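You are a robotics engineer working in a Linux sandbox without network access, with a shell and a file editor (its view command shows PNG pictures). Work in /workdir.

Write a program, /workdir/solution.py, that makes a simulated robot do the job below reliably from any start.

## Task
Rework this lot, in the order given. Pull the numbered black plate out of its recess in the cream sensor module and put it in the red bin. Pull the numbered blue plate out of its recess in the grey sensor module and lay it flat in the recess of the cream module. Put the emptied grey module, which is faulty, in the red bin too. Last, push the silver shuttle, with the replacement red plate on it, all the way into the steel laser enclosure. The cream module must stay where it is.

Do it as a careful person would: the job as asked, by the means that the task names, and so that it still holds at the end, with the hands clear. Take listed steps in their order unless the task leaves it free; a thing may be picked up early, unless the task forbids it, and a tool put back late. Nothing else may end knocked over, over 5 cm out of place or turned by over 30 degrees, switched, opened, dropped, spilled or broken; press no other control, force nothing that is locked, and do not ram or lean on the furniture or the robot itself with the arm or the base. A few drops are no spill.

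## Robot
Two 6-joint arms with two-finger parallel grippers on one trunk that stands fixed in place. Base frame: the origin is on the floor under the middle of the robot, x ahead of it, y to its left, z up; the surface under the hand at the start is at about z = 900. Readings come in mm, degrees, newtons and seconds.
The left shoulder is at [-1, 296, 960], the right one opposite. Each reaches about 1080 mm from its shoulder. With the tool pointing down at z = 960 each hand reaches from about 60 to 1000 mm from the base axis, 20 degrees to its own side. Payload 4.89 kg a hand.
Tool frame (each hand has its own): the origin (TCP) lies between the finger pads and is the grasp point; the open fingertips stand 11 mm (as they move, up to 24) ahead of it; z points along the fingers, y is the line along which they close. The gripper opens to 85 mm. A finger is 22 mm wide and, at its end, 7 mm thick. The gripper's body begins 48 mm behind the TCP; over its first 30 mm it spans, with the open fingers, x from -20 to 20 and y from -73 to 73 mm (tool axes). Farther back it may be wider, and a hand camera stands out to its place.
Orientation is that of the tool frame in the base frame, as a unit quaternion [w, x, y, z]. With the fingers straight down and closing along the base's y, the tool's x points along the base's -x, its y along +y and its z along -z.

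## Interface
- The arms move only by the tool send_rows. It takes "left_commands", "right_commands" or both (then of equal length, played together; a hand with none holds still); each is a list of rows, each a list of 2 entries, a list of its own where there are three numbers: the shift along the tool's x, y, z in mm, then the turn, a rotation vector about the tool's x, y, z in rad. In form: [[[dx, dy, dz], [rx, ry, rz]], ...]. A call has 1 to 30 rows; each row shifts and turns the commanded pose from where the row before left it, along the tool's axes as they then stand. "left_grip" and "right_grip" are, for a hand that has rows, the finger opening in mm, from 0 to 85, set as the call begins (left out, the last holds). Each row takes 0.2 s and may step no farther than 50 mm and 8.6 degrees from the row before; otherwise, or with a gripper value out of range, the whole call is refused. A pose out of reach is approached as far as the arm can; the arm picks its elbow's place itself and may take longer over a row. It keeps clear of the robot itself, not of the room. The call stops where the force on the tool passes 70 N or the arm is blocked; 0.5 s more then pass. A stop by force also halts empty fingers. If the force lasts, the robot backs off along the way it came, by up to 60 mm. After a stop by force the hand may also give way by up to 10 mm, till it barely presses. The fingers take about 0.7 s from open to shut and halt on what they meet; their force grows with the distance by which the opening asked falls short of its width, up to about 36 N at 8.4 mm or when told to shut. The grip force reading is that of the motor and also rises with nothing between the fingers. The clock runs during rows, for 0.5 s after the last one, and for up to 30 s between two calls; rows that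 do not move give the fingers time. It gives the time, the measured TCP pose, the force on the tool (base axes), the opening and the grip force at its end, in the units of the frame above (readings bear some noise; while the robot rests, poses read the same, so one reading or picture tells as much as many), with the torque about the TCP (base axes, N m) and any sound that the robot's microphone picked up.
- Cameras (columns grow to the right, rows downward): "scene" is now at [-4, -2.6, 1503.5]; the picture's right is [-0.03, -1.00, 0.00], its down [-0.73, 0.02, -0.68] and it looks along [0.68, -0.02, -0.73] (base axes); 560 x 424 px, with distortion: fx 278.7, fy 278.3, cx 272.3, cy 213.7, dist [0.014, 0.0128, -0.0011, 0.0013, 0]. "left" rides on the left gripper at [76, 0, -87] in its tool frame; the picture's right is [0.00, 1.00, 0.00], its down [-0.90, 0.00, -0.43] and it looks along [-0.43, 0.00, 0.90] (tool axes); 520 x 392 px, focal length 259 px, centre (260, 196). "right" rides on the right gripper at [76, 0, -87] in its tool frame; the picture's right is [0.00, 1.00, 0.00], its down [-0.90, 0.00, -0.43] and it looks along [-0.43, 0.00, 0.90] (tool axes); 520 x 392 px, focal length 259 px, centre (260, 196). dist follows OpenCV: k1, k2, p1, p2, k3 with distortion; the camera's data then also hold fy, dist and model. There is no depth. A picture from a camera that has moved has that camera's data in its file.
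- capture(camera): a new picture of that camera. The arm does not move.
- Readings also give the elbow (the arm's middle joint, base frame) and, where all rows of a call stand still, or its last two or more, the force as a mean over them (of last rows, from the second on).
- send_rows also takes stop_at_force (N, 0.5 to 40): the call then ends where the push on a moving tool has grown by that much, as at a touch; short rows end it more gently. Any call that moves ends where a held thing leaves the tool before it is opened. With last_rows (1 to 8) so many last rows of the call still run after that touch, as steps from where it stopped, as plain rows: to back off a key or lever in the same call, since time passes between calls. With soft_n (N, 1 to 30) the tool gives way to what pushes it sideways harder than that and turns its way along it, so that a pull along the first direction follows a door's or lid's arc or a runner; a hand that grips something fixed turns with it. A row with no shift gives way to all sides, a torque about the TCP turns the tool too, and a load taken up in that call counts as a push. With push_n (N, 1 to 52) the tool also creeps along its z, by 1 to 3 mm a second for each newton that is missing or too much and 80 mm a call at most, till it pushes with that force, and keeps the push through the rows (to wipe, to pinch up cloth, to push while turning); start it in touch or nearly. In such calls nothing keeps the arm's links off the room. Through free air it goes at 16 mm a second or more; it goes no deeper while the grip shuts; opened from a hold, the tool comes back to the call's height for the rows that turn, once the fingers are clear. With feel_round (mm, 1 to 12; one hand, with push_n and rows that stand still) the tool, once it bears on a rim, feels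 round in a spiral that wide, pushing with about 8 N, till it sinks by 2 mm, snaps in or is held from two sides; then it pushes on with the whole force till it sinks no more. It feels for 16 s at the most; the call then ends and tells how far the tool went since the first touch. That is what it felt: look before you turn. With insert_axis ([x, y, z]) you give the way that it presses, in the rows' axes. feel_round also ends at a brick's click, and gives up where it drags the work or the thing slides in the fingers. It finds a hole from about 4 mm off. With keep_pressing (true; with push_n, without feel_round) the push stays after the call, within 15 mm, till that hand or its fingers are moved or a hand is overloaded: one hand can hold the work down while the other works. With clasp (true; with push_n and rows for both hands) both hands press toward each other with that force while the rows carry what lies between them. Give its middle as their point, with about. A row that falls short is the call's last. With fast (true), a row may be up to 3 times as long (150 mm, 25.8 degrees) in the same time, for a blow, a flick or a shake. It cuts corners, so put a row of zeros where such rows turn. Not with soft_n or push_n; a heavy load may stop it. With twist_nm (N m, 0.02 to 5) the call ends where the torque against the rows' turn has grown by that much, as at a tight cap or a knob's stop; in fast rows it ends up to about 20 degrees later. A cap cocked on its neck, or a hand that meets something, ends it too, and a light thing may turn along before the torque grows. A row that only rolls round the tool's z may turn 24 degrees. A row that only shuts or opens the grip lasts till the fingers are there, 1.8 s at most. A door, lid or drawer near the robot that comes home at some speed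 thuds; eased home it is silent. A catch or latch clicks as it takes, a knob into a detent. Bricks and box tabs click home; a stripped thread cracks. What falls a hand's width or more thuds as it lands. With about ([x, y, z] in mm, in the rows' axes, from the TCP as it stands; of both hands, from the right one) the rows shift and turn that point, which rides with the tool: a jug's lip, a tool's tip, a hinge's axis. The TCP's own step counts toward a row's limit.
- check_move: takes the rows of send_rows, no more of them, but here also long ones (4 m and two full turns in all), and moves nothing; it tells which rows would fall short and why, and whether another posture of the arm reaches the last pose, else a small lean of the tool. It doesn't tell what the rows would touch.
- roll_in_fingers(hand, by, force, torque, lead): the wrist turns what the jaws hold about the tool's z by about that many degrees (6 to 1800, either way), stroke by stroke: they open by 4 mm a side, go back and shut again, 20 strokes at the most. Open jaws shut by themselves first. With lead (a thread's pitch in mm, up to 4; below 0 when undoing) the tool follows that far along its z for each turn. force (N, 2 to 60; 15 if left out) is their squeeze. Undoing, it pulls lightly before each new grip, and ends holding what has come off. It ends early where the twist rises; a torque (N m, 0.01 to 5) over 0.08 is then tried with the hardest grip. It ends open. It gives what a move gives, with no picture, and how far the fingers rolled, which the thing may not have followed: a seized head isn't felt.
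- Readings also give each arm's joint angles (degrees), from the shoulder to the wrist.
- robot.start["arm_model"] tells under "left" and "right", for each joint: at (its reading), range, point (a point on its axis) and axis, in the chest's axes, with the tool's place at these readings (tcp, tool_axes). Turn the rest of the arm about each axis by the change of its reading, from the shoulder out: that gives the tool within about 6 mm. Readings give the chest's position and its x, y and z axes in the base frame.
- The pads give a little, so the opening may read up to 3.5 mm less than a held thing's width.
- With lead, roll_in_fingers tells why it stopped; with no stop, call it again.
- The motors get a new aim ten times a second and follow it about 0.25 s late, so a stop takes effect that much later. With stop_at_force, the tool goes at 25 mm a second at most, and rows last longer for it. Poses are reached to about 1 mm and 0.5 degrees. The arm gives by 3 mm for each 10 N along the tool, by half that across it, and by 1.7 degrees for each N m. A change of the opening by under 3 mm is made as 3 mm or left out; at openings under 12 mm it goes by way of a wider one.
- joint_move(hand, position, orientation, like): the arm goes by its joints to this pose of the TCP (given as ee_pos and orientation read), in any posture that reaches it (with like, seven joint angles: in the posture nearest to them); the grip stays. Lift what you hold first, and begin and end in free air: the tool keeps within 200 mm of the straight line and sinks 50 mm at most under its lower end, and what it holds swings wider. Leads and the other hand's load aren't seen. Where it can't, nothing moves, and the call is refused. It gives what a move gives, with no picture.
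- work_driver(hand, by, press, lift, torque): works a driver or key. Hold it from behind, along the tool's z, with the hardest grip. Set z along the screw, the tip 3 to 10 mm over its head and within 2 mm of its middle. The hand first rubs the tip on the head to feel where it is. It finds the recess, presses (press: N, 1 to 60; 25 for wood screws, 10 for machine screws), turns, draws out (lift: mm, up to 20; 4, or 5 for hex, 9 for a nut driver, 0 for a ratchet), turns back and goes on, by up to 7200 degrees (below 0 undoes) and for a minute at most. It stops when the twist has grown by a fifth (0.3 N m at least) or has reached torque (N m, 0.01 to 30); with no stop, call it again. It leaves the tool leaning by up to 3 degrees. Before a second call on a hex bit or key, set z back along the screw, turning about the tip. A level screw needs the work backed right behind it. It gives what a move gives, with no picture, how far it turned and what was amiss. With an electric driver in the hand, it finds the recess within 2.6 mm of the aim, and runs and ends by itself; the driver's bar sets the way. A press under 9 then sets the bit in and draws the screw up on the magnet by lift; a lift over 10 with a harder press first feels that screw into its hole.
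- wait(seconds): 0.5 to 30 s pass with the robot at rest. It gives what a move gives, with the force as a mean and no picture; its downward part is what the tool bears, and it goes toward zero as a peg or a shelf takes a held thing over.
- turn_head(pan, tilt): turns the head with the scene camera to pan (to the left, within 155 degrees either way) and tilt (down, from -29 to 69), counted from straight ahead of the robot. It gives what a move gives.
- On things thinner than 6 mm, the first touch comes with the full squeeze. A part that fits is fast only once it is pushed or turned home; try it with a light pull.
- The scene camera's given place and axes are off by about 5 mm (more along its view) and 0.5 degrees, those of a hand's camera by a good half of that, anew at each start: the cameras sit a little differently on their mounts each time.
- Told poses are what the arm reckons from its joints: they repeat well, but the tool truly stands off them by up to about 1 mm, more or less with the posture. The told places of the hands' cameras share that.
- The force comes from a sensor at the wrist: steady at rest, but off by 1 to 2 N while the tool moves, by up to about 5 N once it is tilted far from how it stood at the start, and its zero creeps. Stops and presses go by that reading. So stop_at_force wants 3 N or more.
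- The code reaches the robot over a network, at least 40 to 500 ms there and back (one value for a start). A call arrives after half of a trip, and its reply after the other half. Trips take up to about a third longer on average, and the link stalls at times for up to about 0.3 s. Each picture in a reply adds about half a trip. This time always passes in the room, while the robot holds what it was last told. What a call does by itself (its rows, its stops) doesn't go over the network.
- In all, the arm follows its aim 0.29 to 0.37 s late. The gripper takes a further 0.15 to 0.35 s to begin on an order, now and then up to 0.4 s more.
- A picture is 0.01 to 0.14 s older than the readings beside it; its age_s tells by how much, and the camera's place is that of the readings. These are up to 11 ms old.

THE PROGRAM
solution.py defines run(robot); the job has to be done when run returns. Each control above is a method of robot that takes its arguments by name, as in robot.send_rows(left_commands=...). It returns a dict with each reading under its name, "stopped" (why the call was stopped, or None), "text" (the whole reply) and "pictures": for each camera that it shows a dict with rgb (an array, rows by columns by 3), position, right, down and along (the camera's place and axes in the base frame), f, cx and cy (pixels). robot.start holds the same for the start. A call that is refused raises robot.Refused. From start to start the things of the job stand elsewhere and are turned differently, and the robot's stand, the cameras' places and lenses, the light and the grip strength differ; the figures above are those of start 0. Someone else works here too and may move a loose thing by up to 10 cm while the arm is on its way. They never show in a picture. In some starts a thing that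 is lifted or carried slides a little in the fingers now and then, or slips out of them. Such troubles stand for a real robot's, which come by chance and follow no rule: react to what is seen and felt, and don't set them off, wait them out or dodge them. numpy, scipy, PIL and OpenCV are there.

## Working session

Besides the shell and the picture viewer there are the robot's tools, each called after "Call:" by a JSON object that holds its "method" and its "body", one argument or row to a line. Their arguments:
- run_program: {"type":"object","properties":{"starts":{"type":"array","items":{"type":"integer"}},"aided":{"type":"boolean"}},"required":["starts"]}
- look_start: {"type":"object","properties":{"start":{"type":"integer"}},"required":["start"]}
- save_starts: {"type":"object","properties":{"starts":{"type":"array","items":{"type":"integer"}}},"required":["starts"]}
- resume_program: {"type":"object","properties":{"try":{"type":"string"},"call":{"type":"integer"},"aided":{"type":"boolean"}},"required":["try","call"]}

Start 0 reads:
t: 0.0
left_ee_pos: [369.9, 117.8, 1267.5]
left_orientation: [0.0, -0.001, 1.0, -0.001]
left_ft_force: [0.0, 0.0, 0.0]
left_moment: [0.0, 0.0, 0.0]
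left_finger_gap: 85.2
left_gripper_force: 0.0
left_joint angles: [26.2, -8.0, 0.0, 78.8, 70.9, 89.9, 26.3]
left_elbow: [3.8, 440.1, 1380.9]
right_ee_pos: [366.4, -130.1, 1262.0]
right_orientation: [0.0, 0.0, 1.0, 0.0]
right_ft_force: [0.0, 0.0, 0.0]
right_moment: [0.0, 0.0, 0.0]
right_finger_gap: 85.2
right_gripper_force: 0.1
right_joint angles: [24.9, -9.7, 0.0, 81.0, 71.3, 90.0, 24.9]
right_elbow: [-8.1, -444.2, 1379.0]
chest position: [-0.1, -0.1, 960.0]
chest axes: [[1.0, 0.0, 0.0], [0.0, 1.0, 0.0], [0.0, 0.0, 1.0]]
head pan, tilt: [-1.8, 47.0]
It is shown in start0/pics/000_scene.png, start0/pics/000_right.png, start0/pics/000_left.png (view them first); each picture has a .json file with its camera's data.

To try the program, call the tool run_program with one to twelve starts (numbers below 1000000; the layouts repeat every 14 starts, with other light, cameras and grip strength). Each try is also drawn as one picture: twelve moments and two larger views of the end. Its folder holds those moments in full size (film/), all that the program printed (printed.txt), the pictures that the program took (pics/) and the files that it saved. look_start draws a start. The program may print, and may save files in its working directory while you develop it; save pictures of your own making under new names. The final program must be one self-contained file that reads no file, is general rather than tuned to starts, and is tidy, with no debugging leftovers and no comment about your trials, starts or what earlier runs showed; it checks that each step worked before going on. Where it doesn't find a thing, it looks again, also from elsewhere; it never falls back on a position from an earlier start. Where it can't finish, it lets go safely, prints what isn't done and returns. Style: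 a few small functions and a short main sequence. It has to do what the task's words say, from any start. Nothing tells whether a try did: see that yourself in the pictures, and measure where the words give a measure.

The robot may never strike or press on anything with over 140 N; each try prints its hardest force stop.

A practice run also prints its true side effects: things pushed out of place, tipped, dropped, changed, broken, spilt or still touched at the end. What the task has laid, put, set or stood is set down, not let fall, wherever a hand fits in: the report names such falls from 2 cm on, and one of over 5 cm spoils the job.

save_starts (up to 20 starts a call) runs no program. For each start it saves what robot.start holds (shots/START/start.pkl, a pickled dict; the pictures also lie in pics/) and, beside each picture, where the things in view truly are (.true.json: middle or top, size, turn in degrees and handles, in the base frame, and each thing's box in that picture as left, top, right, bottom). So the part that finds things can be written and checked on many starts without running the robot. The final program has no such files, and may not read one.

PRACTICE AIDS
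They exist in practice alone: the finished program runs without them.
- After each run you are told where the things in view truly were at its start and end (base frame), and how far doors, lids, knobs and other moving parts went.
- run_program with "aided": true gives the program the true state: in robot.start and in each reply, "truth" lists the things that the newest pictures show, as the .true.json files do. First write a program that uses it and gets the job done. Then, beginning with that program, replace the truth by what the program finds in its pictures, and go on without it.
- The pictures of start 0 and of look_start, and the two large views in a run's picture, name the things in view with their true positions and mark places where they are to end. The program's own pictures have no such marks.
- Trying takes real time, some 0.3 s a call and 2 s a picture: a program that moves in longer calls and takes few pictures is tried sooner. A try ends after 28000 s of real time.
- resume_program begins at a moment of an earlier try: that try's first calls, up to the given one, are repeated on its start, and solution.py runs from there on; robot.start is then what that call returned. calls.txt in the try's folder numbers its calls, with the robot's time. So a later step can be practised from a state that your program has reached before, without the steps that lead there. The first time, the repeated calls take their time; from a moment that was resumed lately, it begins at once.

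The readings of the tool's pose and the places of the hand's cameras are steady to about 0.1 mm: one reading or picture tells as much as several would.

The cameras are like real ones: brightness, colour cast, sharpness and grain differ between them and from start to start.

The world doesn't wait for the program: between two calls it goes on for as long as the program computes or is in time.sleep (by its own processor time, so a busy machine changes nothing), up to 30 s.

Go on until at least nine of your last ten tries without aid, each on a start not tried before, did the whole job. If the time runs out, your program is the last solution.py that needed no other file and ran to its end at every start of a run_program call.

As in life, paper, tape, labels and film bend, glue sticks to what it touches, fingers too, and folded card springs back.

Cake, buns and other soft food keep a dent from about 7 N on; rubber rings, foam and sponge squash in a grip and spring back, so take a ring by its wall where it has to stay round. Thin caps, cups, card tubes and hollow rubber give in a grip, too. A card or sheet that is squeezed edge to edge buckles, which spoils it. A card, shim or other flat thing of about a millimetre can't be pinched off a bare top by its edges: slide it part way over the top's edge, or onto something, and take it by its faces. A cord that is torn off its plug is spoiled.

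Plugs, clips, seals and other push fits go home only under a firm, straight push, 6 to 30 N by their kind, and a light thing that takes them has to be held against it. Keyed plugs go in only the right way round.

```bash
cd /workdir; ls -laR . | head -50; cat start0/pics/*.json; nproc; free -g; python3 -c "import cv2, numpy, scipy; print(cv2.__version__, numpy.__version__, scipy.__version__)"; python3 --version
```

```text
.:
total 16
drwxr-xr-x  4 agent agent 4096 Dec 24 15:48 .
drwxr-xr-x 22 root  root  4096 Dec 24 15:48 ..
drwxr-xr-x  2 agent agent 4096 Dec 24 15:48 pics
drwxr-xr-x  3 agent agent 4096 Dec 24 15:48 start0

./pics:
total 8
drwxr-xr-x 2 agent agent 4096 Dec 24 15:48 .
drwxr-xr-x 4 agent agent 4096 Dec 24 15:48 ..

./start0:
total 12
drwxr-xr-x 3 agent agent 4096 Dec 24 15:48 .
drwxr-xr-x 4 agent agent 4096 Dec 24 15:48 ..
drwxr-xr-x 2 agent agent 4096 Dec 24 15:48 pics

./start0/pics:
total 980
drwxr-xr-x 2 agent agent   4096 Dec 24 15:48 .
drwxr-xr-x 3 agent agent   4096 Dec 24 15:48 ..
-rw-r--r-- 1 agent agent    193 Jan  1  1970 000_left.json
-rw-r--r-- 1 agent agent 288454 Jan  1  1970 000_left.png
-rw-r--r-- 1 agent agent    195 Jan  1  1970 000_right.json
-rw-r--r-- 1 agent agent 332461 Jan  1  1970 000_right.png
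-rw-r--r-- 1 agent agent    271 Jan  1  1970 000_scene.json
-rw-r--r-- 1 agent agent 353559 Jan  1  1970 000_scene.png
{"position": [293.5, 118.5, 1354.9], "right": [-0.0014, 1.0, -0.0008], "down": [0.9024, 0.0015, 0.431], "along": [0.431, -0.0001, -0.9024], "f": 258.7, "cx": 260.0, "cy": 196.0, "age_s": 0.037}{"position": [289.7, -130.0, 1348.9], "right": [-0.0001, 1.0, 0.0005], "down": [0.9027, -0.0001, 0.4304], "along": [0.4304, 0.0005, -0.9027], "f": 258.7, "cx": 260.0, "cy": 196.0, "age_s": 0.028}{"position": [-4.0, -2.6, 1503.5], "right": [-0.032, -0.9995, 0.0], "down": [-0.7315, 0.0234, -0.6814], "along": [0.6811, -0.0218, -0.7319], "f": 278.7, "cx": 272.3, "cy": 213.7, "fy": 278.3, "dist": [0.014, 0.0128, -0.0011, 0.0013, 0], "model": "radial", "age_s": 0.034}2
               total        used        free      shared  buff/cache   available
Mem:               3           0           3           0           0           3
Swap:              0           0           0
4.12.0 2.3.5 1.16.1
Python 3.13.15
```

View /workdir/start0/pics/000_scene.png

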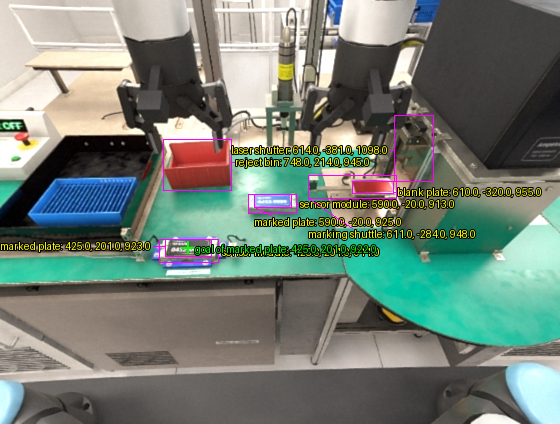

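View /workdir/start0/pics/000_right.png

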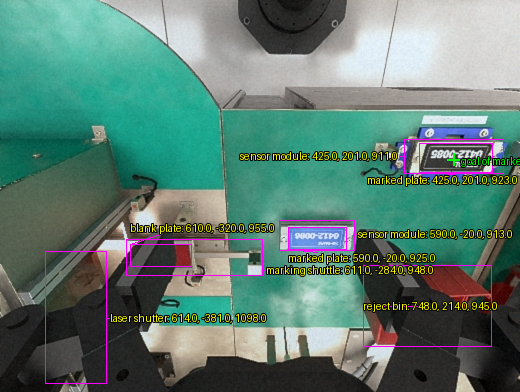

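View /workdir/start0/pics/000_left.png

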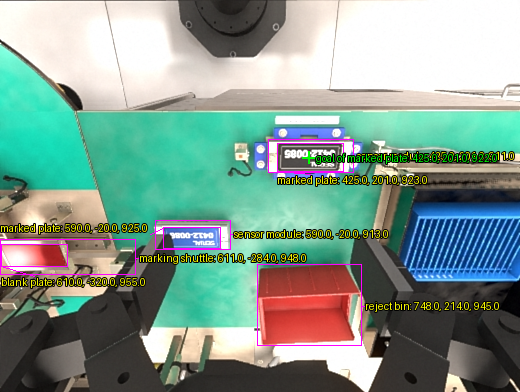

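Call:
{"method": "save_starts", "body": {
  "starts": [0,1,2,3,4,5,6,7,8,9,10,11,12,13]
}}

```text
shots/0: start.pkl, pics/000_scene.true.json, pics/000_right.true.json, pics/000_left.true.json
shots/1: start.pkl, pics/000_scene.true.json, pics/000_right.true.json, pics/000_left.true.json
shots/2: start.pkl, pics/000_scene.true.json, pics/000_right.true.json, pics/000_left.true.json
shots/3: start.pkl, pics/000_scene.true.json, pics/000_right.true.json, pics/000_left.true.json
shots/4: start.pkl, pics/000_scene.true.json, pics/000_right.true.json, pics/000_left.true.json
shots/5: start.pkl, pics/000_scene.true.json, pics/000_right.true.json, pics/000_left.true.json
shots/6: start.pkl, pics/000_scene.true.json, pics/000_right.true.json, pics/000_left.true.json
shots/7: start.pkl, pics/000_scene.true.json, pics/000_right.true.json, pics/000_left.true.json
shots/8: start.pkl, pics/000_scene.true.json, pics/000_right.true.json, pics/000_left.true.json
shots/9: start.pkl, pics/000_scene.true.json, pics/000_right.true.json, pics/000_left.true.json
shots/10: start.pkl, pics/000_scene.true.json, pics/000_right.true.json, pics/000_left.true.json
shots/11: start.pkl, pics/000_scene.true.json, pics/000_right.true.json, pics/000_left.true.json
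shots/12: start.pkl, pics/000_scene.true.json, pics/000_right.true.json, pics/000_left.true.json
shots/13: start.pkl, pics/000_scene.true.json, pics/000_right.true.json, pics/000_left.true.json
```

```bash
cd /workdir; ls -R shots/0; cat shots/0/pics/000_scene.true.json; echo; python3 -c "
import pickle
d=pickle.load(open('shots/0/start.pkl','rb'))
for k,v in d.items():
    if k=='pictures':
        for c,p in v.items(): print(c,{a:(b if a!='rgb' else b.shape) for a,b in p.items()})
    else: print(k,repr(v))
"
```

```text
shots/0:
pics
start.pkl

shots/0/pics:
000_left.json
000_left.png
000_left.true.json
000_right.json
000_right.png
000_right.true.json
000_scene.json
000_scene.png
000_scene.true.json
{"time_s": 0.0, "things": [{"name": "marked plate", "centre": [425.0, 201.0, 923.0], "size": [110.0, 50.0, 3.0], "yaw": -90.0, "tilt": 0, "foot_top_z": [922.0, 925.0], "box": [165, 239, 211, 256]}, {"name": "reject bin", "centre": [748.0, 214.0, 945.0], "size": [140.0, 200.0, 90.0], "yaw": -176.0, "tilt": 0, "foot_top_z": [900.0, 990.0], "handles": [[742.0, 311.0, 945.0]], "box": [163, 139, 231, 190]}, {"name": "marked plate", "centre": [590.0, -20.0, 925.0], "size": [110.0, 50.0, 3.0], "yaw": -90.0, "tilt": 0, "foot_top_z": [924.0, 927.0], "box": [254, 194, 291, 207]}, {"name": "recess of the cream module", "top": [425.0, 201.0, 922.0], "size": [114.0, 54.0], "yaw": -90.0}, {"name": "sensor module", "centre": [590.0, -20.0, 913.0], "size": [142.0, 54.0, 27.0], "yaw": -90.0, "tilt": 0, "foot_top_z": [900.0, 927.0], "box": [248, 194, 296, 213]}, {"name": "marking shuttle", "centre": [611.0, -284.0, 948.0], "handles": [[611.0, -141.0, 975.0]], "moves": "slides", "axis": [0.0, 1.0, 0.0], "now": 150.0, "shut_open": [0.0, 150.0], "box": [308, 175, 396, 198]}, {"name": "sensor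 module", "centre": [425.0, 201.0, 911.0], "size": [142.0, 54.0, 27.0], "yaw": -90.0, "tilt": 0, "foot_top_z": [898.0, 925.0], "box": [159, 239, 218, 262]}, {"name": "laser shutter", "centre": [614.0, -381.0, 1098.0], "handles": [[622.0, -356.0, 1126.0]], "moves": "slides", "axis": [0.0, 0.0, 1.0], "now": 99.2, "shut_open": [0.0, 100.0], "box": [394, 115, 433, 181]}, {"name": "blank plate", "centre": [610.0, -320.0, 955.0], "size": [110.0, 50.0, 3.0], "yaw": -90.0, "tilt": 0, "foot_top_z": [954.0, 957.0], "box": [352, 181, 393, 193]}]}
stopped None
text 't: 0.0\nleft_ee_pos: [369.9, 117.8, 1267.5]\nleft_orientation: [0.0, -0.001, 1.0, -0.001]\nleft_ft_force: [0.0, 0.0, 0.0]\nleft_moment: [0.0, 0.0, 0.0]\nleft_finger_gap: 85.2\nleft_gripper_force: 0.0\nleft_joint angles: [26.2, -8.0, 0.0, 78.8, 70.9, 89.9, 26.3]\nleft_elbow: [3.8, 440.1, 1380.9]\nright_ee_pos: [366.4, -130.1, 1262.0]\nright_orientation: [0.0, 0.0, 1.0, 0.0]\nright_ft_force: [0.0, 0.0, 0.0]\nright_moment: [0.0, 0.0, 0.0]\nright_finger_gap: 85.2\nright_gripper_force: 0.1\nright_joint angles: [24.9, -9.7, 0.0, 81.0, 71.3, 90.0, 24.9]\nright_elbow: [-8.1, -444.2, 1379.0]\nchest position: [-0.1, -0.1, 960.0]\nchest axes: [[1.0, 0.0, 0.0], [0.0, 1.0, 0.0], [0.0, 0.0, 1.0]]\nhead pan, tilt: [-1.8, 47.0]'
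t 0.0
left_ee_pos [369.9, 117.8, 1267.5]
left_orientation [0.0, -0.001, 1.0, -0.001]
left_ft_force [0.0, 0.0, 0.0]
left_moment [0.0, 0.0, 0.0]
left_finger_gap 85.2
left_gripper_force 0.0
left_joint angles [26.2, -8.0, 0.0, 78.8, 70.9, 89.9, 26.3]
left_elbow [3.8, 440.1, 1380.9]
right_ee_pos [366.4, -130.1, 1262.0]
right_orientation [0.0, 0.0, 1.0, 0.0]
right_ft_force [0.0, 0.0, 0.0]
right_moment [0.0, 0.0, 0.0]
right_finger_gap 85.2
right_gripper_force 0.1
right_joint angles [24.9, -9.7, 0.0, 81.0, 71.3, 90.0, 24.9]
right_elbow [-8.1, -444.2, 1379.0]
chest position [-0.1, -0.1, 960.0]
chest axes [[1.0, 0.0, 0.0], [0.0, 1.0, 0.0], [0.0, 0.0, 1.0]]
head pan, tilt [-1.8, 47.0]
scene {'position': array([  -4. ,   -2.6, 1503.5]), 'right': array([-0.032 , -0.9995,  0.    ]), 'down': array([-0.7315,  0.0234, -0.6814]), 'along': array([ 0.6811, -0.0218, -0.7319]), 'f': 278.7, 'cx': 272.3, 'cy': 213.7, 'fy': 278.3, 'dist': array([ 0.014 ,  0.0128, -0.0011,  0.0013,  0.    ]), 'model': 'radial', 'age_s': 0.034, 'rgb': (424, 560, 3)}
right {'position': array([ 289.7, -130. , 1348.9]), 'right': array([-1.e-04,  1.e+00,  5.e-04]), 'down': array([ 9.027e-01, -1.000e-04,  4.304e-01]), 'along': array([ 4.304e-01,  5.000e-04, -9.027e-01]), 'f': 258.7, 'cx': 260.0, 'cy': 196.0, 'age_s': 0.028, 'rgb': (392, 520, 3)}
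left {'position': array([ 293.5,  118.5, 1354.9]), 'right': array([-1.4e-03,  1.0e+00, -8.0e-04]), 'down': array([0.9024, 0.0015, 0.431 ]), 'along': array([ 4.310e-01, -1.000e-04, -9.024e-01]), 'f': 258.7, 'cx': 260.0, 'cy': 196.0, 'age_s': 0.037, 'rgb': (392, 520, 3)}
arm_model {'left': {'at': [26.19, -7.97, 0.0, 78.82, 70.87, 89.95, 26.26], 'range': [[-170.0, 170.0], [-95.0, 112.0], [0.0, 0.0], [2.0, 164.0], [-66.0, 273.0], [-170.0, 170.0], [-175.0, 175.0]], 'point': [[60.0, 420.0, 0.0], [-0.9, 296.2, 0.0], [-0.9, 296.2, 0.0], [4.0, 439.7, 420.9], [336.3, 276.3, 549.5], [280.2, 162.3, 549.5], [370.0, 118.1, 449.6]], 'axis': [[0.0, 0.0, -1.0], [0.4414, 0.8973, 0.0], [0.0, 0.0, 0.0], [0.4414, 0.8973, 0.0], [-0.4414, -0.8973, 0.0], [0.8973, -0.4414, 0.0005], [-0.0001, 0.0011, 1.0]], 'slides': [False, False, False, False, False, False, False], 'tcp': [370.0, 117.9, 307.5], 'tool_axes': [[-1.0, -0.0011, -0.0001], [-0.0011, 1.0, -0.0011], [0.0001, -0.0011, -1.0]]}, 'right': {'at': [24.86, -9.67, 0.0, 81.03, 71.33, 89.98, 24.86], 'range': [[-170.0, 170.0], [-95.0, 112.0], [0.0, 0.0], [2.0, 164.0], [-66.0, 273.0], [-170.0, 170.0], [-175.0, 175.0]], 'point': [[60.0, -420.0, 0.0], [2.0, -294.8, 0.0], [2.0, -294.8, 0.0], [-7.7, -443.7, 419.0], [329.3, -287.5, 544.2], [275.9, -172.2, 544.2], [366.6, -130.2, 444.1]], 'axis': [[0.0, 0.0, 1.0], [-0.4205, 0.9073, 0.0], [0.0, 0.0, 0.0], [-0.4205, 0.9073, 0.0], [0.4205, -0.9073, 0.0], [-0.9073, -0.4205, 0.0006], [-0.0007, 0.0001, -1.0]], 'slides': [False, False, False, False, False, False, False], 'tcp': [366.5, -130.2, 302.1], 'tool_axes': [[-1.0, 0.0, 0.0007], [0.0, 1.0, 0.0001], [-0.0007, 0.0001, -1.0]]}}
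```

```bash
cd /workdir; python3 -c "
import json,pickle
for s in range(14):
    print('---',s)
    d=pickle.load(open(f'shots/{s}/start.pkl','rb'))
    print(d['left_ee_pos'],d['right_ee_pos'],d['head pan, tilt'],d['chest position'], d['pictures']['scene']['position'], d['pictures']['left']['f'], d['pictures']['right']['f'])
    seen=set()
    for c in ['scene','left','right']:
        for t in json.load(open(f'shots/{s}/pics/000_{c}.true.json'))['things']:
            t.pop('box',None)
            k=json.dumps(t)
            seen.add(k)
    for k in sorted(seen):
        t=json.loads(k)
        print('  ',t['name'],t.get('centre',t.get('top')),t.get('size',''),t.get('yaw',''),t.get('handles',''),t.get('axis',''),t.get('now',''),t.get('foot_top_z',''))
"
python3 -c "
from PIL import Image
for cam in ['scene','left','right']:
    ims=[Image.open(f'/workdir/shots/{s}/pics/000_{cam}.png') for s in range(14)]
    w,h=ims[0].size
    for part in range(2):
        M=Image.new('RGB',(w*3,h*3))
        for i,im in enumerate(ims[part*9:part*9+9]): M.paste(im,((i%3)*w,(i//3)*h))
        M.save(f'/tmp/m_{cam}{part}.png')
"
```

```text
--- 0
[369.9, 117.8, 1267.5] [366.4, -130.1, 1262.0] [-1.8, 47.0] [-0.1, -0.1, 960.0] [  -4.    -2.6 1503.5] 258.7 258.7
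   blank plate [610.0, -320.0, 955.0] [110.0, 50.0, 3.0] -90.0    [954.0, 957.0]
   laser shutter [614.0, -381.0, 1098.0]   [[622.0, -356.0, 1126.0]] [0.0, 0.0, 1.0] 99.2 
   marked plate [425.0, 201.0, 923.0] [110.0, 50.0, 3.0] -90.0    [922.0, 925.0]
   marked plate [590.0, -20.0, 925.0] [110.0, 50.0, 3.0] -90.0    [924.0, 927.0]
   marking shuttle [611.0, -284.0, 948.0]   [[611.0, -141.0, 975.0]] [0.0, 1.0, 0.0] 150.0 
   recess of the cream module [425.0, 201.0, 922.0] [114.0, 54.0] -90.0    
   reject bin [748.0, 214.0, 945.0] [140.0, 200.0, 90.0] -176.0 [[742.0, 311.0, 945.0]]   [900.0, 990.0]
   sensor module [425.0, 201.0, 911.0] [142.0, 54.0, 27.0] -90.0    [898.0, 925.0]
   sensor module [590.0, -20.0, 913.0] [142.0, 54.0, 27.0] -90.0    [900.0, 927.0]
--- 1
[399.3, 255.9, 1285.8] [446.7, -158.6, 1247.7] [6.7, 46.2] [-0.1, -0.1, 960.0] [  -3.7    9.6 1504.8] 258.7 258.7
   blank plate [610.0, -270.0, 955.0] [110.0, 50.0, 3.0] -90.0    [954.0, 957.0]
   laser shutter [614.0, -331.0, 1098.0]   [[622.0, -307.0, 1126.0]] [0.0, 0.0, 1.0] 99.2 
   marked plate [425.0, 251.0, 923.0] [110.0, 50.0, 3.0] -90.0    [922.0, 925.0]
   marked plate [590.0, 30.0, 925.0] [110.0, 50.0, 3.0] -90.0    [924.0, 927.0]
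   marking shuttle [611.0, -234.0, 948.0]   [[611.0, -91.0, 975.0]] [0.0, 1.0, 0.0] 150.0 
   recess of the cream module [425.0, 251.0, 922.0] [114.0, 54.0] -90.0    
   reject bin [756.0, 272.0, 945.0] [140.0, 200.0, 90.0] -64.0 [[669.0, 230.0, 945.0]]   [900.0, 990.0]
   right lid screw of the cream module [425.0, 187.0, 928.0]    [0.0, 0.0, -1.0] 0.0 
   sensor module [425.0, 251.0, 911.0] [142.0, 54.0, 27.0] -90.0    [898.0, 925.0]
   sensor module [590.0, 30.0, 913.0] [142.0, 54.0, 27.0] -90.0    [900.0, 927.0]
--- 2
[424.0, 212.4, 1246.3] [373.4, -106.0, 1299.6] [-0.6, 39.4] [0.0, 0.0, 960.1] [ 2.2000e+00 -8.0000e-01  1.5148e+03] 258.7 258.7
   blank plate [610.0, -270.0, 955.0] [110.0, 50.0, 3.0] -90.0    [954.0, 957.0]
   laser shutter [614.0, -331.0, 1098.0]   [[622.0, -307.0, 1126.0]] [0.0, 0.0, 1.0] 99.2 
   marked plate [425.0, 251.0, 923.0] [110.0, 50.0, 3.0] -90.0    [922.0, 925.0]
   marked plate [590.0, 30.0, 925.0] [110.0, 50.0, 3.0] -90.0    [924.0, 927.0]
   marking shuttle [611.0, -234.0, 948.0]   [[611.0, -91.0, 975.0]] [0.0, 1.0, 0.0] 150.0 
   recess of the cream module [425.0, 251.0, 922.0] [114.0, 54.0] -90.0    
   reject bin [727.0, 149.0, 945.0] [140.0, 200.0, 90.0] 176.0 [[733.0, 246.0, 945.0]]   [900.0, 990.0]
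   sensor module [425.0, 251.0, 911.0] [142.0, 54.0, 27.0] -90.0    [898.0, 925.0]
   sensor module [590.0, 30.0, 913.0] [142.0, 54.0, 27.0] -90.0    [900.0, 927.0]
--- 3
[432.1, 195.8, 1250.7] [349.2, -169.0, 1284.5] [2.3, 39.5] [0.1, -0.0, 959.9] [   2.     3.7 1514.8] 258.7 258.7
   blank plate [610.0, -270.0, 955.0] [110.0, 50.0, 3.0] -90.0    [954.0, 957.0]
   laser shutter [614.0, -331.0, 1098.0]   [[622.0, -306.0, 1126.0]] [0.0, 0.0, 1.0] 99.2 
   marked plate [425.0, 251.0, 923.0] [110.0, 50.0, 3.0] -90.0    [922.0, 925.0]
   marked plate [590.0, 30.0, 925.0] [110.0, 50.0, 3.0] -90.0    [924.0, 927.0]
   marking shuttle [611.0, -234.0, 948.0]   [[611.0, -91.0, 975.0]] [0.0, 1.0, 0.0] 150.0 
   recess of the cream module [425.0, 251.0, 922.0] [114.0, 54.0] -90.0    
   reject bin [785.0, 136.0, 945.0] [140.0, 200.0, 90.0] 19.0 [[817.0, 44.0, 945.0]]   [900.0, 990.0]
   sensor module [425.0, 251.0, 911.0] [142.0, 54.0, 27.0] -90.0    [898.0, 925.0]
   sensor module [590.0, 30.0, 913.0] [142.0, 54.0, 27.0] -90.0    [900.0, 927.0]
--- 4
[413.4, 232.8, 1267.4] [375.8, -96.3, 1307.2] [-7.8, 52.3] [0.2, 0.0, 959.9] [  -9.7  -10.4 1496.3] 258.7 258.7
   laser shutter [614.0, -331.0, 1098.0]   [[622.0, -307.0, 1126.0]] [0.0, 0.0, 1.0] 99.2 
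   marked plate [425.0, 251.0, 923.0] [110.0, 50.0, 3.0] -90.0    [922.0, 925.0]
   marked plate [590.0, 30.0, 925.0] [110.0, 50.0, 3.0] -90.0    [924.0, 927.0]
   marking shuttle [611.0, -234.0, 948.0]   [[611.0, -91.0, 975.0]] [0.0, 1.0, 0.0] 150.0 
   recess of the cream module [425.0, 251.0, 922.0] [114.0, 54.0] -90.0    
   reject bin [737.0, 283.0, 945.0] [140.0, 200.0, 90.0] -80.0 [[642.0, 266.0, 945.0]]   [900.0, 990.0]
   sensor module [425.0, 251.0, 911.0] [142.0, 54.0, 27.0] -90.0    [898.0, 925.0]
   sensor module [590.0, 30.0, 913.0] [142.0, 54.0, 27.0] -90.0    [900.0, 927.0]
--- 5
[367.4, 124.6, 1275.2] [439.3, -179.5, 1220.9] [-9.6, 46.9] [0.1, -0.0, 960.1] [  -3.3  -14.  1501.9] 258.7 258.7
   blank plate [610.0, -320.0, 955.0] [110.0, 50.0, 3.0] -90.0    [954.0, 957.0]
   laser shutter [614.0, -381.0, 1098.0]   [[622.0, -356.0, 1126.0]] [0.0, 0.0, 1.0] 99.2 
   marked plate [425.0, 201.0, 923.0] [110.0, 50.0, 3.0] -90.0    [922.0, 925.0]
   marked plate [590.0, -20.0, 925.0] [110.0, 50.0, 3.0] -90.0    [924.0, 927.0]
   marking shuttle [611.0, -284.0, 948.0]   [[611.0, -141.0, 975.0]] [0.0, 1.0, 0.0] 150.0 
   recess of the cream module [425.0, 201.0, 922.0] [114.0, 54.0] -90.0    
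   reject bin [730.0, 235.0, 945.0] [140.0, 200.0, 90.0] 58.0 [[812.0, 183.0, 945.0]]   [900.0, 990.0]
   right lid screw of the cream module [425.0, 137.0, 928.0]    [0.0, 0.0, -1.0] 0.0 
   sensor module [425.0, 201.0, 911.0] [142.0, 54.0, 27.0] -90.0    [898.0, 925.0]
   sensor module [590.0, -20.0, 913.0] [142.0, 54.0, 27.0] -90.0    [900.0, 927.0]
--- 6
[434.7, 189.9, 1263.1] [438.0, -181.4, 1247.6] [-2.6, 48.1] [0.0, -0.0, 960.1] [  -5.    -3.7 1502.1] 258.7 258.7
   blank plate [660.0, -320.0, 955.0] [110.0, 50.0, 3.0] -90.0    [954.0, 957.0]
   laser shutter [664.0, -381.0, 1098.0]   [[672.0, -357.0, 1126.0]] [0.0, 0.0, 1.0] 99.2 
   marked plate [475.0, 201.0, 923.0] [110.0, 50.0, 3.0] -90.0    [922.0, 925.0]
   marked plate [640.0, -20.0, 925.0] [110.0, 50.0, 3.0] -90.0    [924.0, 927.0]
   marking shuttle [661.0, -284.0, 948.0]   [[661.0, -141.0, 975.0]] [0.0, 1.0, 0.0] 150.0 
   recess of the cream module [475.0, 201.0, 922.0] [114.0, 54.0] -90.0    
   reject bin [807.0, 261.0, 945.0] [140.0, 200.0, 90.0] 88.0 [[904.0, 257.0, 945.0]]   [900.0, 990.0]
   sensor module [475.0, 201.0, 911.0] [142.0, 54.0, 27.0] -90.0    [898.0, 925.0]
   sensor module [640.0, -20.0, 913.0] [142.0, 54.0, 27.0] -90.0    [900.0, 927.0]
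--- 7
[425.9, 209.4, 1277.6] [451.9, -145.1, 1235.1] [4.7, 50.7] [-0.1, 0.2, 959.8] [  -7.7    6.5 1498.4] 258.7 258.7
   blank plate [660.0, -220.0, 955.0] [110.0, 50.0, 3.0] -90.0    [954.0, 957.0]
   laser shutter [664.0, -281.0, 1098.0]   [[672.0, -257.0, 1126.0]] [0.0, 0.0, 1.0] 99.2 
   marked plate [475.0, 301.0, 923.0] [110.0, 50.0, 3.0] -90.0    [922.0, 925.0]
   marked plate [640.0, 80.0, 925.0] [110.0, 50.0, 3.0] -90.0    [924.0, 927.0]
   marking shuttle [661.0, -184.0, 948.0]   [[661.0, -41.0, 975.0]] [0.0, 1.0, 0.0] 150.0 
   recess of the cream module [475.0, 301.0, 922.0] [114.0, 54.0] -90.0    
   reject bin [702.0, 280.0, 945.0] [140.0, 200.0, 90.0] 167.0 [[725.0, 374.0, 945.0]]   [900.0, 990.0]
   right lid screw of the cream module [475.0, 237.0, 928.0]    [0.0, 0.0, -1.0] 0.0 
   sensor module [475.0, 301.0, 911.0] [142.0, 54.0, 27.0] -90.0    [898.0, 925.0]
   sensor module [640.0, 80.0, 913.0] [142.0, 54.0, 27.0] -90.0    [900.0, 927.0]
--- 8
[510.6, 230.9, 1221.3] [450.8, -146.8, 1236.5] [1.5, 39.8] [-0.0, 0.2, 960.1] [   1.8    2.3 1514.3] 258.7 258.7
   blank plate [610.0, -270.0, 955.0] [110.0, 50.0, 3.0] -90.0    [954.0, 957.0]
   electric screwdriver [875.0, -19.0, 1102.0] [44.0, 44.0, 395.0] -90.0    [904.0, 1299.0]
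   laser shutter [614.0, -331.0, 1098.0]   [[622.0, -307.0, 1126.0]] [0.0, 0.0, 1.0] 99.2 
   left lid screw of the cream module [425.0, 315.0, 928.0]    [0.0, 0.0, -1.0] 0.0 
   marked plate [425.0, 251.0, 923.0] [110.0, 50.0, 3.0] -90.0    [922.0, 925.0]
   marked plate [590.0, 30.0, 925.0] [110.0, 50.0, 3.0] -90.0    [924.0, 927.0]
   marking shuttle [611.0, -234.0, 948.0]   [[611.0, -91.0, 975.0]] [0.0, 1.0, 0.0] 150.0 
   recess of the cream module [425.0, 251.0, 922.0] [114.0, 54.0] -90.0    
   reject bin [619.0, 240.0, 945.0] [140.0, 200.0, 90.0] -41.0 [[555.0, 167.0, 945.0]]   [900.0, 990.0]
   right lid screw of the cream module [425.0, 187.0, 928.0]    [0.0, 0.0, -1.0] 0.0 
   right lid screw of the grey module [590.0, -34.0, 930.0]    [0.0, 0.0, -1.0] 0.0 
   sensor module [425.0, 251.0, 911.0] [142.0, 54.0, 27.0] -90.0    [898.0, 925.0]
   sensor module [590.0, 30.0, 913.0] [142.0, 54.0, 27.0] -90.0    [900.0, 927.0]
--- 9
[332.0, 199.9, 1310.8] [365.3, -130.6, 1281.3] [3.5, 46.4] [0.1, 0.2, 959.9] [  -3.5    5.1 1504.5] 258.7 258.7
   blank plate [610.0, -270.0, 955.0] [110.0, 50.0, 3.0] -90.0    [954.0, 957.0]
   laser shutter [614.0, -331.0, 1098.0]   [[622.0, -307.0, 1126.0]] [0.0, 0.0, 1.0] 99.2 
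   marked plate [425.0, 251.0, 923.0] [110.0, 50.0, 3.0] -90.0    [922.0, 925.0]
   marked plate [590.0, 30.0, 925.0] [110.0, 50.0, 3.0] -90.0    [924.0, 927.0]
   marking shuttle [611.0, -234.0, 948.0]   [[611.0, -91.0, 975.0]] [0.0, 1.0, 0.0] 150.0 
   recess of the cream module [425.0, 251.0, 922.0] [114.0, 54.0] -90.0    
   reject bin [633.0, 259.0, 945.0] [140.0, 200.0, 90.0] -103.0 [[539.0, 281.0, 945.0]]   [900.0, 990.0]
   sensor module [425.0, 251.0, 911.0] [142.0, 54.0, 27.0] -90.0    [898.0, 925.0]
   sensor module [590.0, 30.0, 913.0] [142.0, 54.0, 27.0] -90.0    [900.0, 927.0]
--- 10
[359.7, 144.3, 1279.7] [360.5, -143.0, 1263.5] [-4.4, 48.2] [0.0, 0.1, 959.9] [  -5.3   -6.2 1501.8] 258.7 258.7
   blank plate [610.0, -270.0, 955.0] [110.0, 50.0, 3.0] -90.0    [954.0, 957.0]
   laser shutter [614.0, -331.0, 1098.0]   [[622.0, -306.0, 1126.0]] [0.0, 0.0, 1.0] 99.2 
   marked plate [425.0, 251.0, 923.0] [110.0, 50.0, 3.0] -90.0    [922.0, 925.0]
   marked plate [590.0, 30.0, 925.0] [110.0, 50.0, 3.0] -90.0    [924.0, 927.0]
   marking shuttle [611.0, -234.0, 948.0]   [[611.0, -91.0, 975.0]] [0.0, 1.0, 0.0] 150.0 
   recess of the cream module [425.0, 251.0, 922.0] [114.0, 54.0] -90.0    
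   reject bin [740.0, 219.0, 945.0] [140.0, 200.0, 90.0] 103.0 [[834.0, 241.0, 945.0]]   [900.0, 990.0]
   sensor module [425.0, 251.0, 911.0] [142.0, 54.0, 27.0] -90.0    [898.0, 925.0]
   sensor module [590.0, 30.0, 913.0] [142.0, 54.0, 27.0] -90.0    [900.0, 927.0]
--- 11
[435.9, 185.8, 1260.6] [430.2, -198.7, 1249.7] [2.0, 37.0] [0.1, -0.0, 960.0] [   3.7    3.1 1518.6] 258.7 258.7
   blank plate [610.0, -320.0, 955.0] [110.0, 50.0, 3.0] -90.0    [954.0, 957.0]
   laser shutter [614.0, -381.0, 1098.0]   [[622.0, -357.0, 1126.0]] [0.0, 0.0, 1.0] 99.2 
   marked plate [425.0, 201.0, 923.0] [110.0, 50.0, 3.0] -90.0    [922.0, 925.0]
   marked plate [590.0, -20.0, 925.0] [110.0, 50.0, 3.0] -90.0    [924.0, 927.0]
   marking shuttle [611.0, -284.0, 948.0]   [[611.0, -141.0, 975.0]] [0.0, 1.0, 0.0] 150.0 
   recess of the cream module [425.0, 201.0, 922.0] [114.0, 54.0] -90.0    
   reject bin [757.0, 157.0, 945.0] [140.0, 200.0, 90.0] -142.0 [[697.0, 233.0, 945.0]]   [900.0, 990.0]
   right lid screw of the cream module [425.0, 137.0, 928.0]    [0.0, 0.0, -1.0] 0.0 
   sensor module [425.0, 201.0, 911.0] [142.0, 54.0, 27.0] -90.0    [898.0, 925.0]
   sensor module [590.0, -20.0, 913.0] [142.0, 54.0, 27.0] -90.0    [900.0, 927.0]
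--- 12
[502.6, 248.2, 1216.7] [449.6, -152.6, 1224.2] [2.4, 35.9] [0.0, -0.1, 960.0] [   4.4    3.8 1520.3] 258.7 258.7
   blank plate [660.0, -270.0, 955.0] [110.0, 50.0, 3.0] -90.0    [954.0, 957.0]
   laser shutter [664.0, -331.0, 1098.0]   [[672.0, -306.0, 1126.0]] [0.0, 0.0, 1.0] 99.2 
   left lid screw of the cream module [475.0, 315.0, 928.0]    [0.0, 0.0, -1.0] 0.0 
   marked plate [475.0, 251.0, 923.0] [110.0, 50.0, 3.0] -90.0    [922.0, 925.0]
   marked plate [640.0, 30.0, 925.0] [110.0, 50.0, 3.0] -90.0    [924.0, 927.0]
   marking shuttle [661.0, -234.0, 948.0]   [[661.0, -91.0, 975.0]] [0.0, 1.0, 0.0] 150.0 
   recess of the cream module [475.0, 251.0, 922.0] [114.0, 54.0] -90.0    
   reject bin [752.0, 286.0, 945.0] [140.0, 200.0, 90.0] 133.0 [[823.0, 353.0, 945.0]]   [900.0, 990.0]
   right lid screw of the cream module [475.0, 187.0, 928.0]    [0.0, 0.0, -1.0] 0.0 
   sensor module [475.0, 251.0, 911.0] [142.0, 54.0, 27.0] -90.0    [898.0, 925.0]
   sensor module [640.0, 30.0, 913.0] [142.0, 54.0, 27.0] -90.0    [900.0, 927.0]
--- 13
[404.5, 247.7, 1294.9] [443.7, -167.5, 1225.2] [0.3, 37.5] [-0.1, 0.2, 960.1] [3.4000e+00 5.0000e-01 1.5178e+03] 258.7 258.7
   blank plate [660.0, -270.0, 955.0] [110.0, 50.0, 3.0] -90.0    [954.0, 957.0]
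   laser shutter [664.0, -331.0, 1098.0]   [[672.0, -306.0, 1126.0]] [0.0, 0.0, 1.0] 99.2 
   marked plate [475.0, 251.0, 923.0] [110.0, 50.0, 3.0] -90.0    [922.0, 925.0]
   marked plate [640.0, 30.0, 925.0] [110.0, 50.0, 3.0] -90.0    [924.0, 927.0]
   marking shuttle [661.0, -234.0, 948.0]   [[661.0, -91.0, 975.0]] [0.0, 1.0, 0.0] 150.0 
   recess of the cream module [475.0, 251.0, 922.0] [114.0, 54.0] -90.0    
   reject bin [641.0, 247.0, 945.0] [140.0, 200.0, 90.0] 71.0 [[733.0, 215.0, 945.0]]   [900.0, 990.0]
   right lid screw of the cream module [475.0, 187.0, 928.0]    [0.0, 0.0, -1.0] 0.0 
   sensor module [475.0, 251.0, 911.0] [142.0, 54.0, 27.0] -90.0    [898.0, 925.0]
   sensor module [640.0, 30.0, 913.0] [142.0, 54.0, 27.0] -90.0    [900.0, 927.0]
```

View /tmp/m_scene0.png

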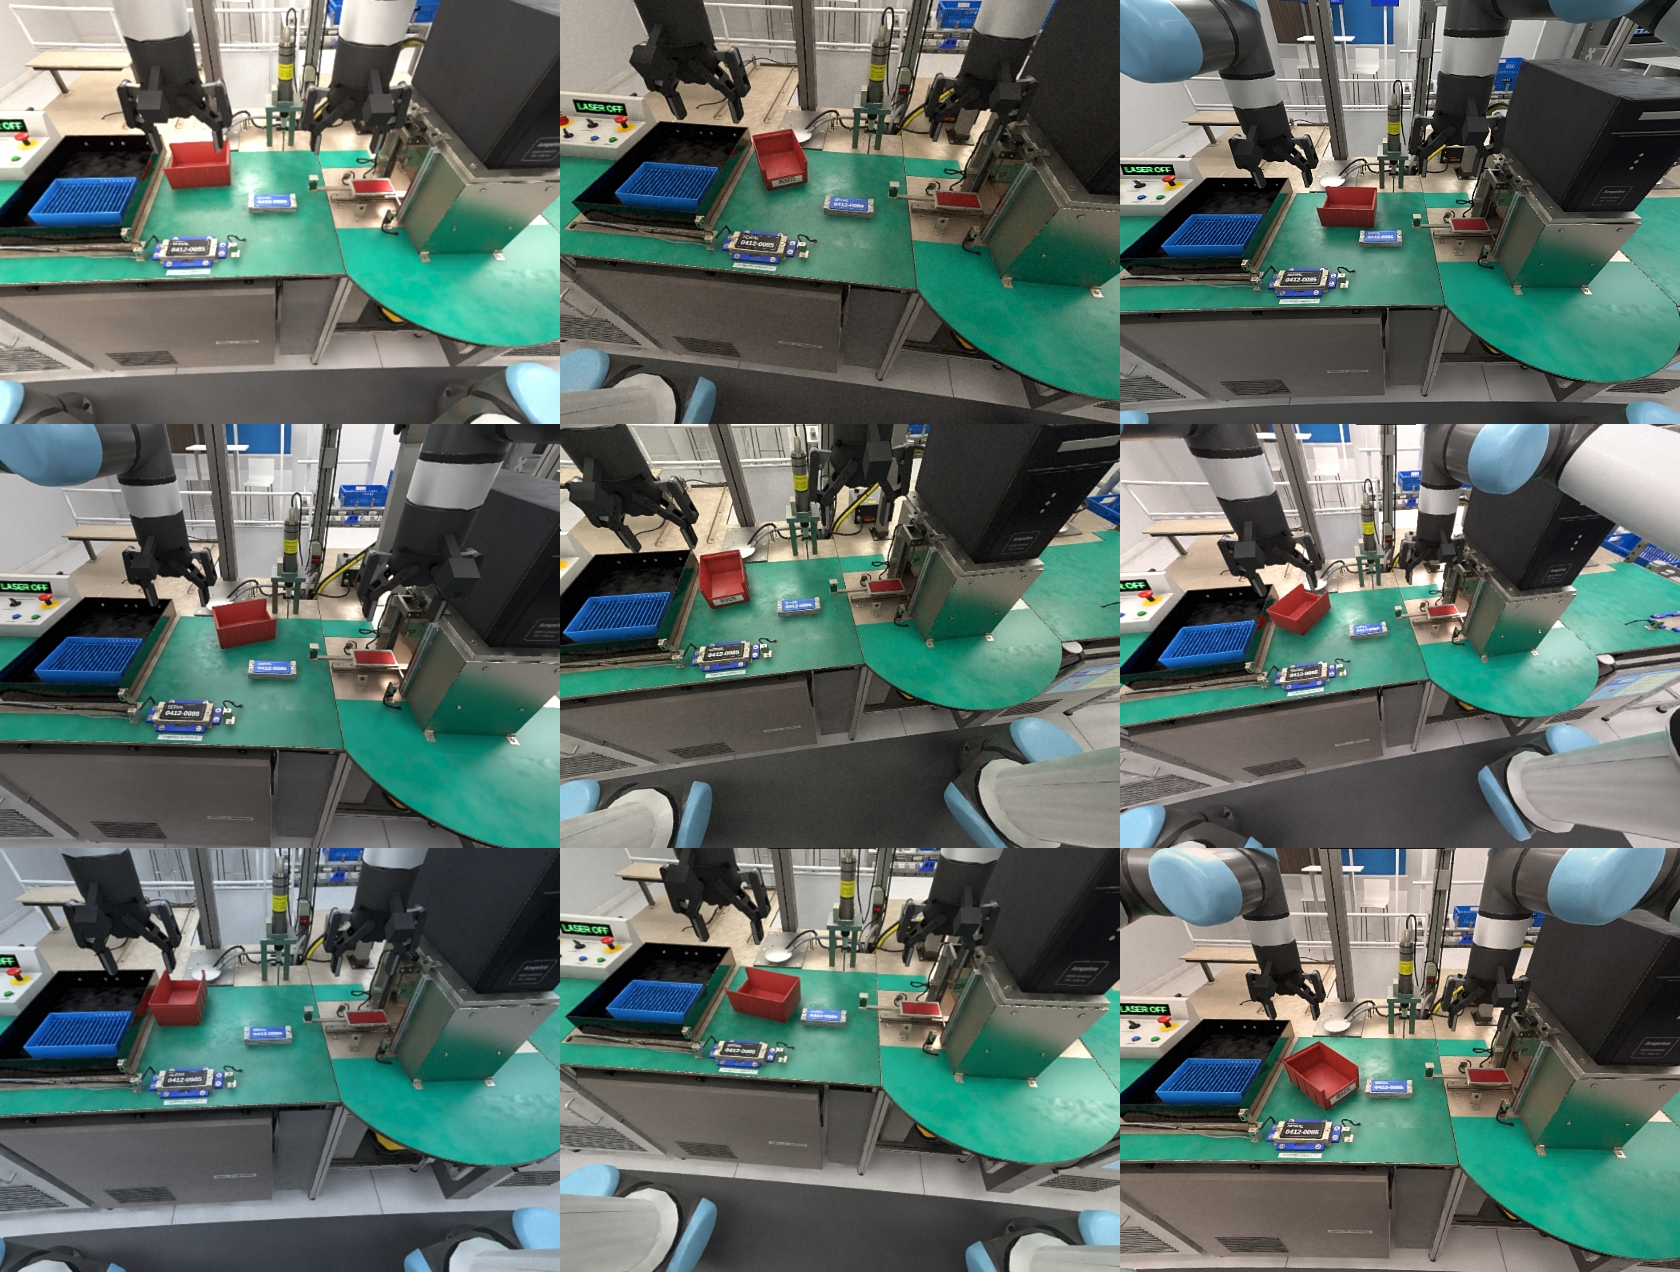

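```bash
mkdir -p /workdir/dev && cd /workdir && cat > dev/base.py <<'EOF'
import numpy as np, cv2
from scipy.spatial.transform import Rotation as Rot

def down(yaw, lean=0.0):
    """fingers down; yaw 0 closes along base y, camera on the robot's side"""
    return Rot.from_euler('z', yaw, degrees=True) * Rot.from_quat([0, 1, 0, 0]) * Rot.from_euler('y', lean, degrees=True)

class Hand:
    def __init__(s, robot, side):
        s.robot, s.side = robot, side
        s.take(robot.start)
        s.cp, s.cr = s.pos.copy(), s.rot
    def take(s, r):
        s.r = r
        s.pos = np.array(r[s.side + '_ee_pos'], float)
        w, x, y, z = r[s.side + '_orientation']
        s.rot = Rot.from_quat([x, y, z, w])
        s.gap = r[s.side + '_finger_gap']
        s.force = np.array(r[s.side + '_ft_force'], float)
        return r
    def rows(s, p, R, step=40., turn=8.):
        p = np.array(p, float)
        rv = (s.cr.inv() * R).as_rotvec()
        n = int(max(1, np.ceil(np.linalg.norm(p - s.cp) / step), np.ceil(np.degrees(np.linalg.norm(rv)) / turn)))
        out = []
        for i in range(n):
            Ri = s.cr * Rot.from_rotvec(rv * i / n)
            out.append([Ri.inv().apply((p - s.cp) / n).tolist(), (rv / n).tolist()])
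        return out
    def go(s, p, R=None, grip=None, step=40., still=0, **kw):
        R = s.cr if R is None else R
        rows = s.rows(p, R, step) + [[[0, 0, 0], [0, 0, 0]]] * still
        for i in range(0, len(rows), 30):
            a = {s.side + '_commands': rows[i:i + 30]}
            if grip is not None: a[s.side + '_grip'] = grip
            r = s.take(s.robot.send_rows(**a, **kw))
            if r['stopped']: break
        if r['stopped']:
            s.cp, s.cr = s.pos.copy(), s.rot
        else:
            s.cp, s.cr = np.array(p, float), R
        return r
    def snap(s):
        return s.robot.capture(camera=s.side)['pictures'][s.side]
EOF
cat dev/base.py > solution.py; cat >> solution.py <<'EOF'

def run(robot):
    L, R = Hand(robot, 'left'), Hand(robot, 'right')
    def show(h, tag):
        r = robot.capture(camera=h.side)
        print(tag, h.pos, h.gap, h.force, h.r['stopped'], list(h.r['pictures'].keys()), h.r[h.side+'_joint angles'])
    r = L.go([425, 201, 1050], down(0)); print(r['text']); show(L, 'a')
    L.go([425, 201, 965], down(0)); show(L, 'b')
    L.go([425, 201, 1000], down(90)); show(L, 'c')
    L.go([425, 201, 960], down(90), grip=62); show(L, 'd')
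    L.go([425, 201, 1000], down(0), grip=85)
    L.go([400, 201, 965], down(0, -35)); show(L, 'e')
    L.go([425, 201, 1050], down(0))
    L.go([590, -20, 1050], down(0)); show(L, 'f')
    L.go([590, -20, 965], down(0)); show(L, 'g')
    L.go([560, -20, 965], down(0,-35)); show(L, 'h')
    L.go([590, -20, 1000], down(-90)); show(L, 'i')
    L.go([600, -60, 1060], down(-90)); show(L, 'j')
    L.go([600, -110, 1060], down(0)); show(L, 'k')
    L.go([700, 200, 1150], down(0)); show(L, 'l')
    print(robot.capture(camera='scene')['text'])
EOF
```

```text
(no output)
```

Call:
{"method": "run_program", "body": {
  "starts": [0],
  "aided": true
}}

```text
start 0: the program ran to its end; ended at 34 s after 27 calls; force stops 0; side effects: none; picture: runs/002_start0/film.png
truly, at the start (base frame, mm): marked plate middle [425.0, 201.0, 923.0], turned -90.0 degrees; reject bin middle [748.0, 214.0, 945.0], turned -176.0 degrees; marked plate middle [590.0, -20.0, 925.0], turned -90.0 degrees; recess of the cream module top [425.0, 201.0, 922.0], turned -90.0 degrees; sensor module middle [590.0, -20.0, 913.0], turned -90.0 degrees; marking shuttle middle [611.0, -284.0, 948.0], slid to 150.0 (shut 0.0, open 150.0); sensor module middle [425.0, 201.0, 911.0], turned -90.0 degrees; laser shutter middle [614.0, -381.0, 1098.0], slid to 99.2 (shut 0.0, open 100.0); blank plate middle [610.0, -320.0, 955.0], turned -90.0 degrees
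truly, at the end (base frame, mm): marked plate middle [425.0, 201.0, 923.0], turned -90.0 degrees; reject bin middle [748.0, 214.0, 945.0], turned -176.0 degrees; marked plate middle [590.0, -20.0, 925.0], turned -90.0 degrees; recess of the cream module top [425.0, 201.0, 922.0], turned -90.0 degrees; sensor module middle [590.0, -20.0, 913.0], turned -90.0 degrees; marking shuttle middle [611.0, -284.0, 948.0], slid to 150.0 (shut 0.0, open 150.0); sensor module middle [425.0, 201.0, 911.0], turned -90.0 degrees; left lid screw of the grey module middle [590.0, 44.0, 930.0], turned to 0.0 degrees (shut 0.0, open 1800.0); electric screwdriver middle [875.0, -69.0, 1102.0], turned -90.0 degrees; laser shutter middle [614.0, -381.0, 1098.0], slid to 99.2 (shut 0.0, open 100.0); blue slotted tray middle [597.0, 517.0, 930.0], turned -90.0 degrees; black feed box middle [679.0, 537.0, 935.0], turned -90.0 degrees; blank plate middle [610.0, -320.0, 955.0], turned -90.0 degrees
truly, parts that move: marking shuttle slides from 0 (shut) to 150 (open) mm: 150 at the start, 150 to 150 on the way, 150 at the end; laser shutter slides from 0 (shut) to 100 (open) mm: 99.2 at the start, 99.2 to 99.2 on the way, 99.2 at the end; left lid screw of the cream module turns from 0 (shut) to 1800 (open) degrees: 0 at the start, 0 to 0 on the way, 0 at the end; right lid screw of the cream module turns from 0 (shut) to 1800 (open) degrees: 0 at the start, 0 to 0 on the way, 0 at the end; right lid screw of the grey module turns from 0 (shut) to 1800 (open) degrees: 0 at the start, 0 to 0 on the way, 0 at the end; left lid screw of the grey module turns from 0 (shut) to 1800 (open) degrees: 0 at the start, 0 to 0 on the way, 0 at the end
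t: 1.9
left_ee_pos: [424.9, 201.8, 1050.6]
left_orientation: [-0.001, -0.001, 1.0, -0.001]
left_ft_force: [0.1, 0.4, 0.5]
left_moment: [-0.04, 0.0, 0.01]
left_finger_gap: 85.2
left_gripper_force: 0.1
left_joint angles: [12.4, -10.7, 0.0, 113.2, 102.4, 89.8, 12.5]
left_elbow: [-18.9, 430.0, 1378.1]
right_ee_pos: [366.4, -130.1, 1262.1]
right_orientation: [0.0, 0.0, 1.0, 0.0]
right_ft_force: [-0.5, -0.4, -0.5]
right_moment: [0.06, -0.08, 0.0]
right_finger_gap: 85.2
right_gripper_force: 0.1
right_joint angles: [24.9, -9.7, 0.0, 81.0, 71.3, 90.0, 24.9]
right_elbow: [-8.1, -444.2, 1379.0]
left joints allow a turn about the tool's z of: [180.0, -160.0]
chest position: [-0.1, -0.1, 960.0]
chest axes: [[1.0, 0.0, 0.0], [0.0, 1.0, 0.0], [0.0, 0.0, 1.0]]
head pan, tilt: [-1.8, 47.0]
a [ 424.9  201.8 1050.6] 85.2 [0.1 0.4 0.5] None [] [12.4, -10.7, 0.0, 113.2, 102.4, 89.8, 12.5]
b [425.  201.5 965.4] 85.2 [0.2 0.3 0.7] None [] [12.5, -6.4, 0.0, 122.9, 116.5, 89.9, 12.6]
c [ 425.4  201.4 1000.1] 85.2 [ 0.4  0.2 -0.4] None [] [12.6, -8.5, 0.0, 119.2, 110.8, 90.1, 102.5]
d [425.5 201.4 960.6] 62.4 [-0.2  0.8  0.7] None [] [12.6, -6.0, 0.0, 123.4, 117.5, 90.1, 102.4]
e [400.2 201.6 965.2] 85.2 [0.3 0.8 1.2] None [] [20.4, -15.1, 0.0, 147.0, 165.1, 101.3, 16.8]
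f [ 589.9  -20.2 1049.8] 85.2 [0.1 0.  0.7] None [] [28.5, 26.1, 0.0, 71.2, 97.3, 90.1, 28.5]
g [590.5 -20.2 964.8] 85.2 [0.3 0.2 0.8] None [] [28.5, 28.8, 0.0, 79.9, 108.7, 90.1, 28.5]
h [560.3 -19.8 965.2] 85.2 [0.5 0.5 1.4] None [] [36.9, 21.6, 0.0, 106.3, 157.1, 110.0, 31.6]
i [ 589.8  -20.3 1000.1] 85.2 [ 0.  -0.2  1.2] None [] [28.5, 27.3, 0.0, 76.8, 104.2, 90.0, -61.7]
j [ 600.   -59.6 1059.7] 85.2 [-0.3  0.2  0. ] None [] [30.9, 30.8, 0.0, 62.6, 93.5, 90.1, -59.3]
k [ 599.2 -109.7 1060.1] 85.2 [ 0.1  0.2 -0.1] None [] [34.3, 36.3, 0.0, 53.8, 90.2, 90.0, 34.4]
l [ 699.6  199.6 1150.5] 85.2 [0.8 0.5 0.1] None [] [7.5, 24.0, 0.0, 59.6, 83.7, 89.8, 7.5]
taken
```

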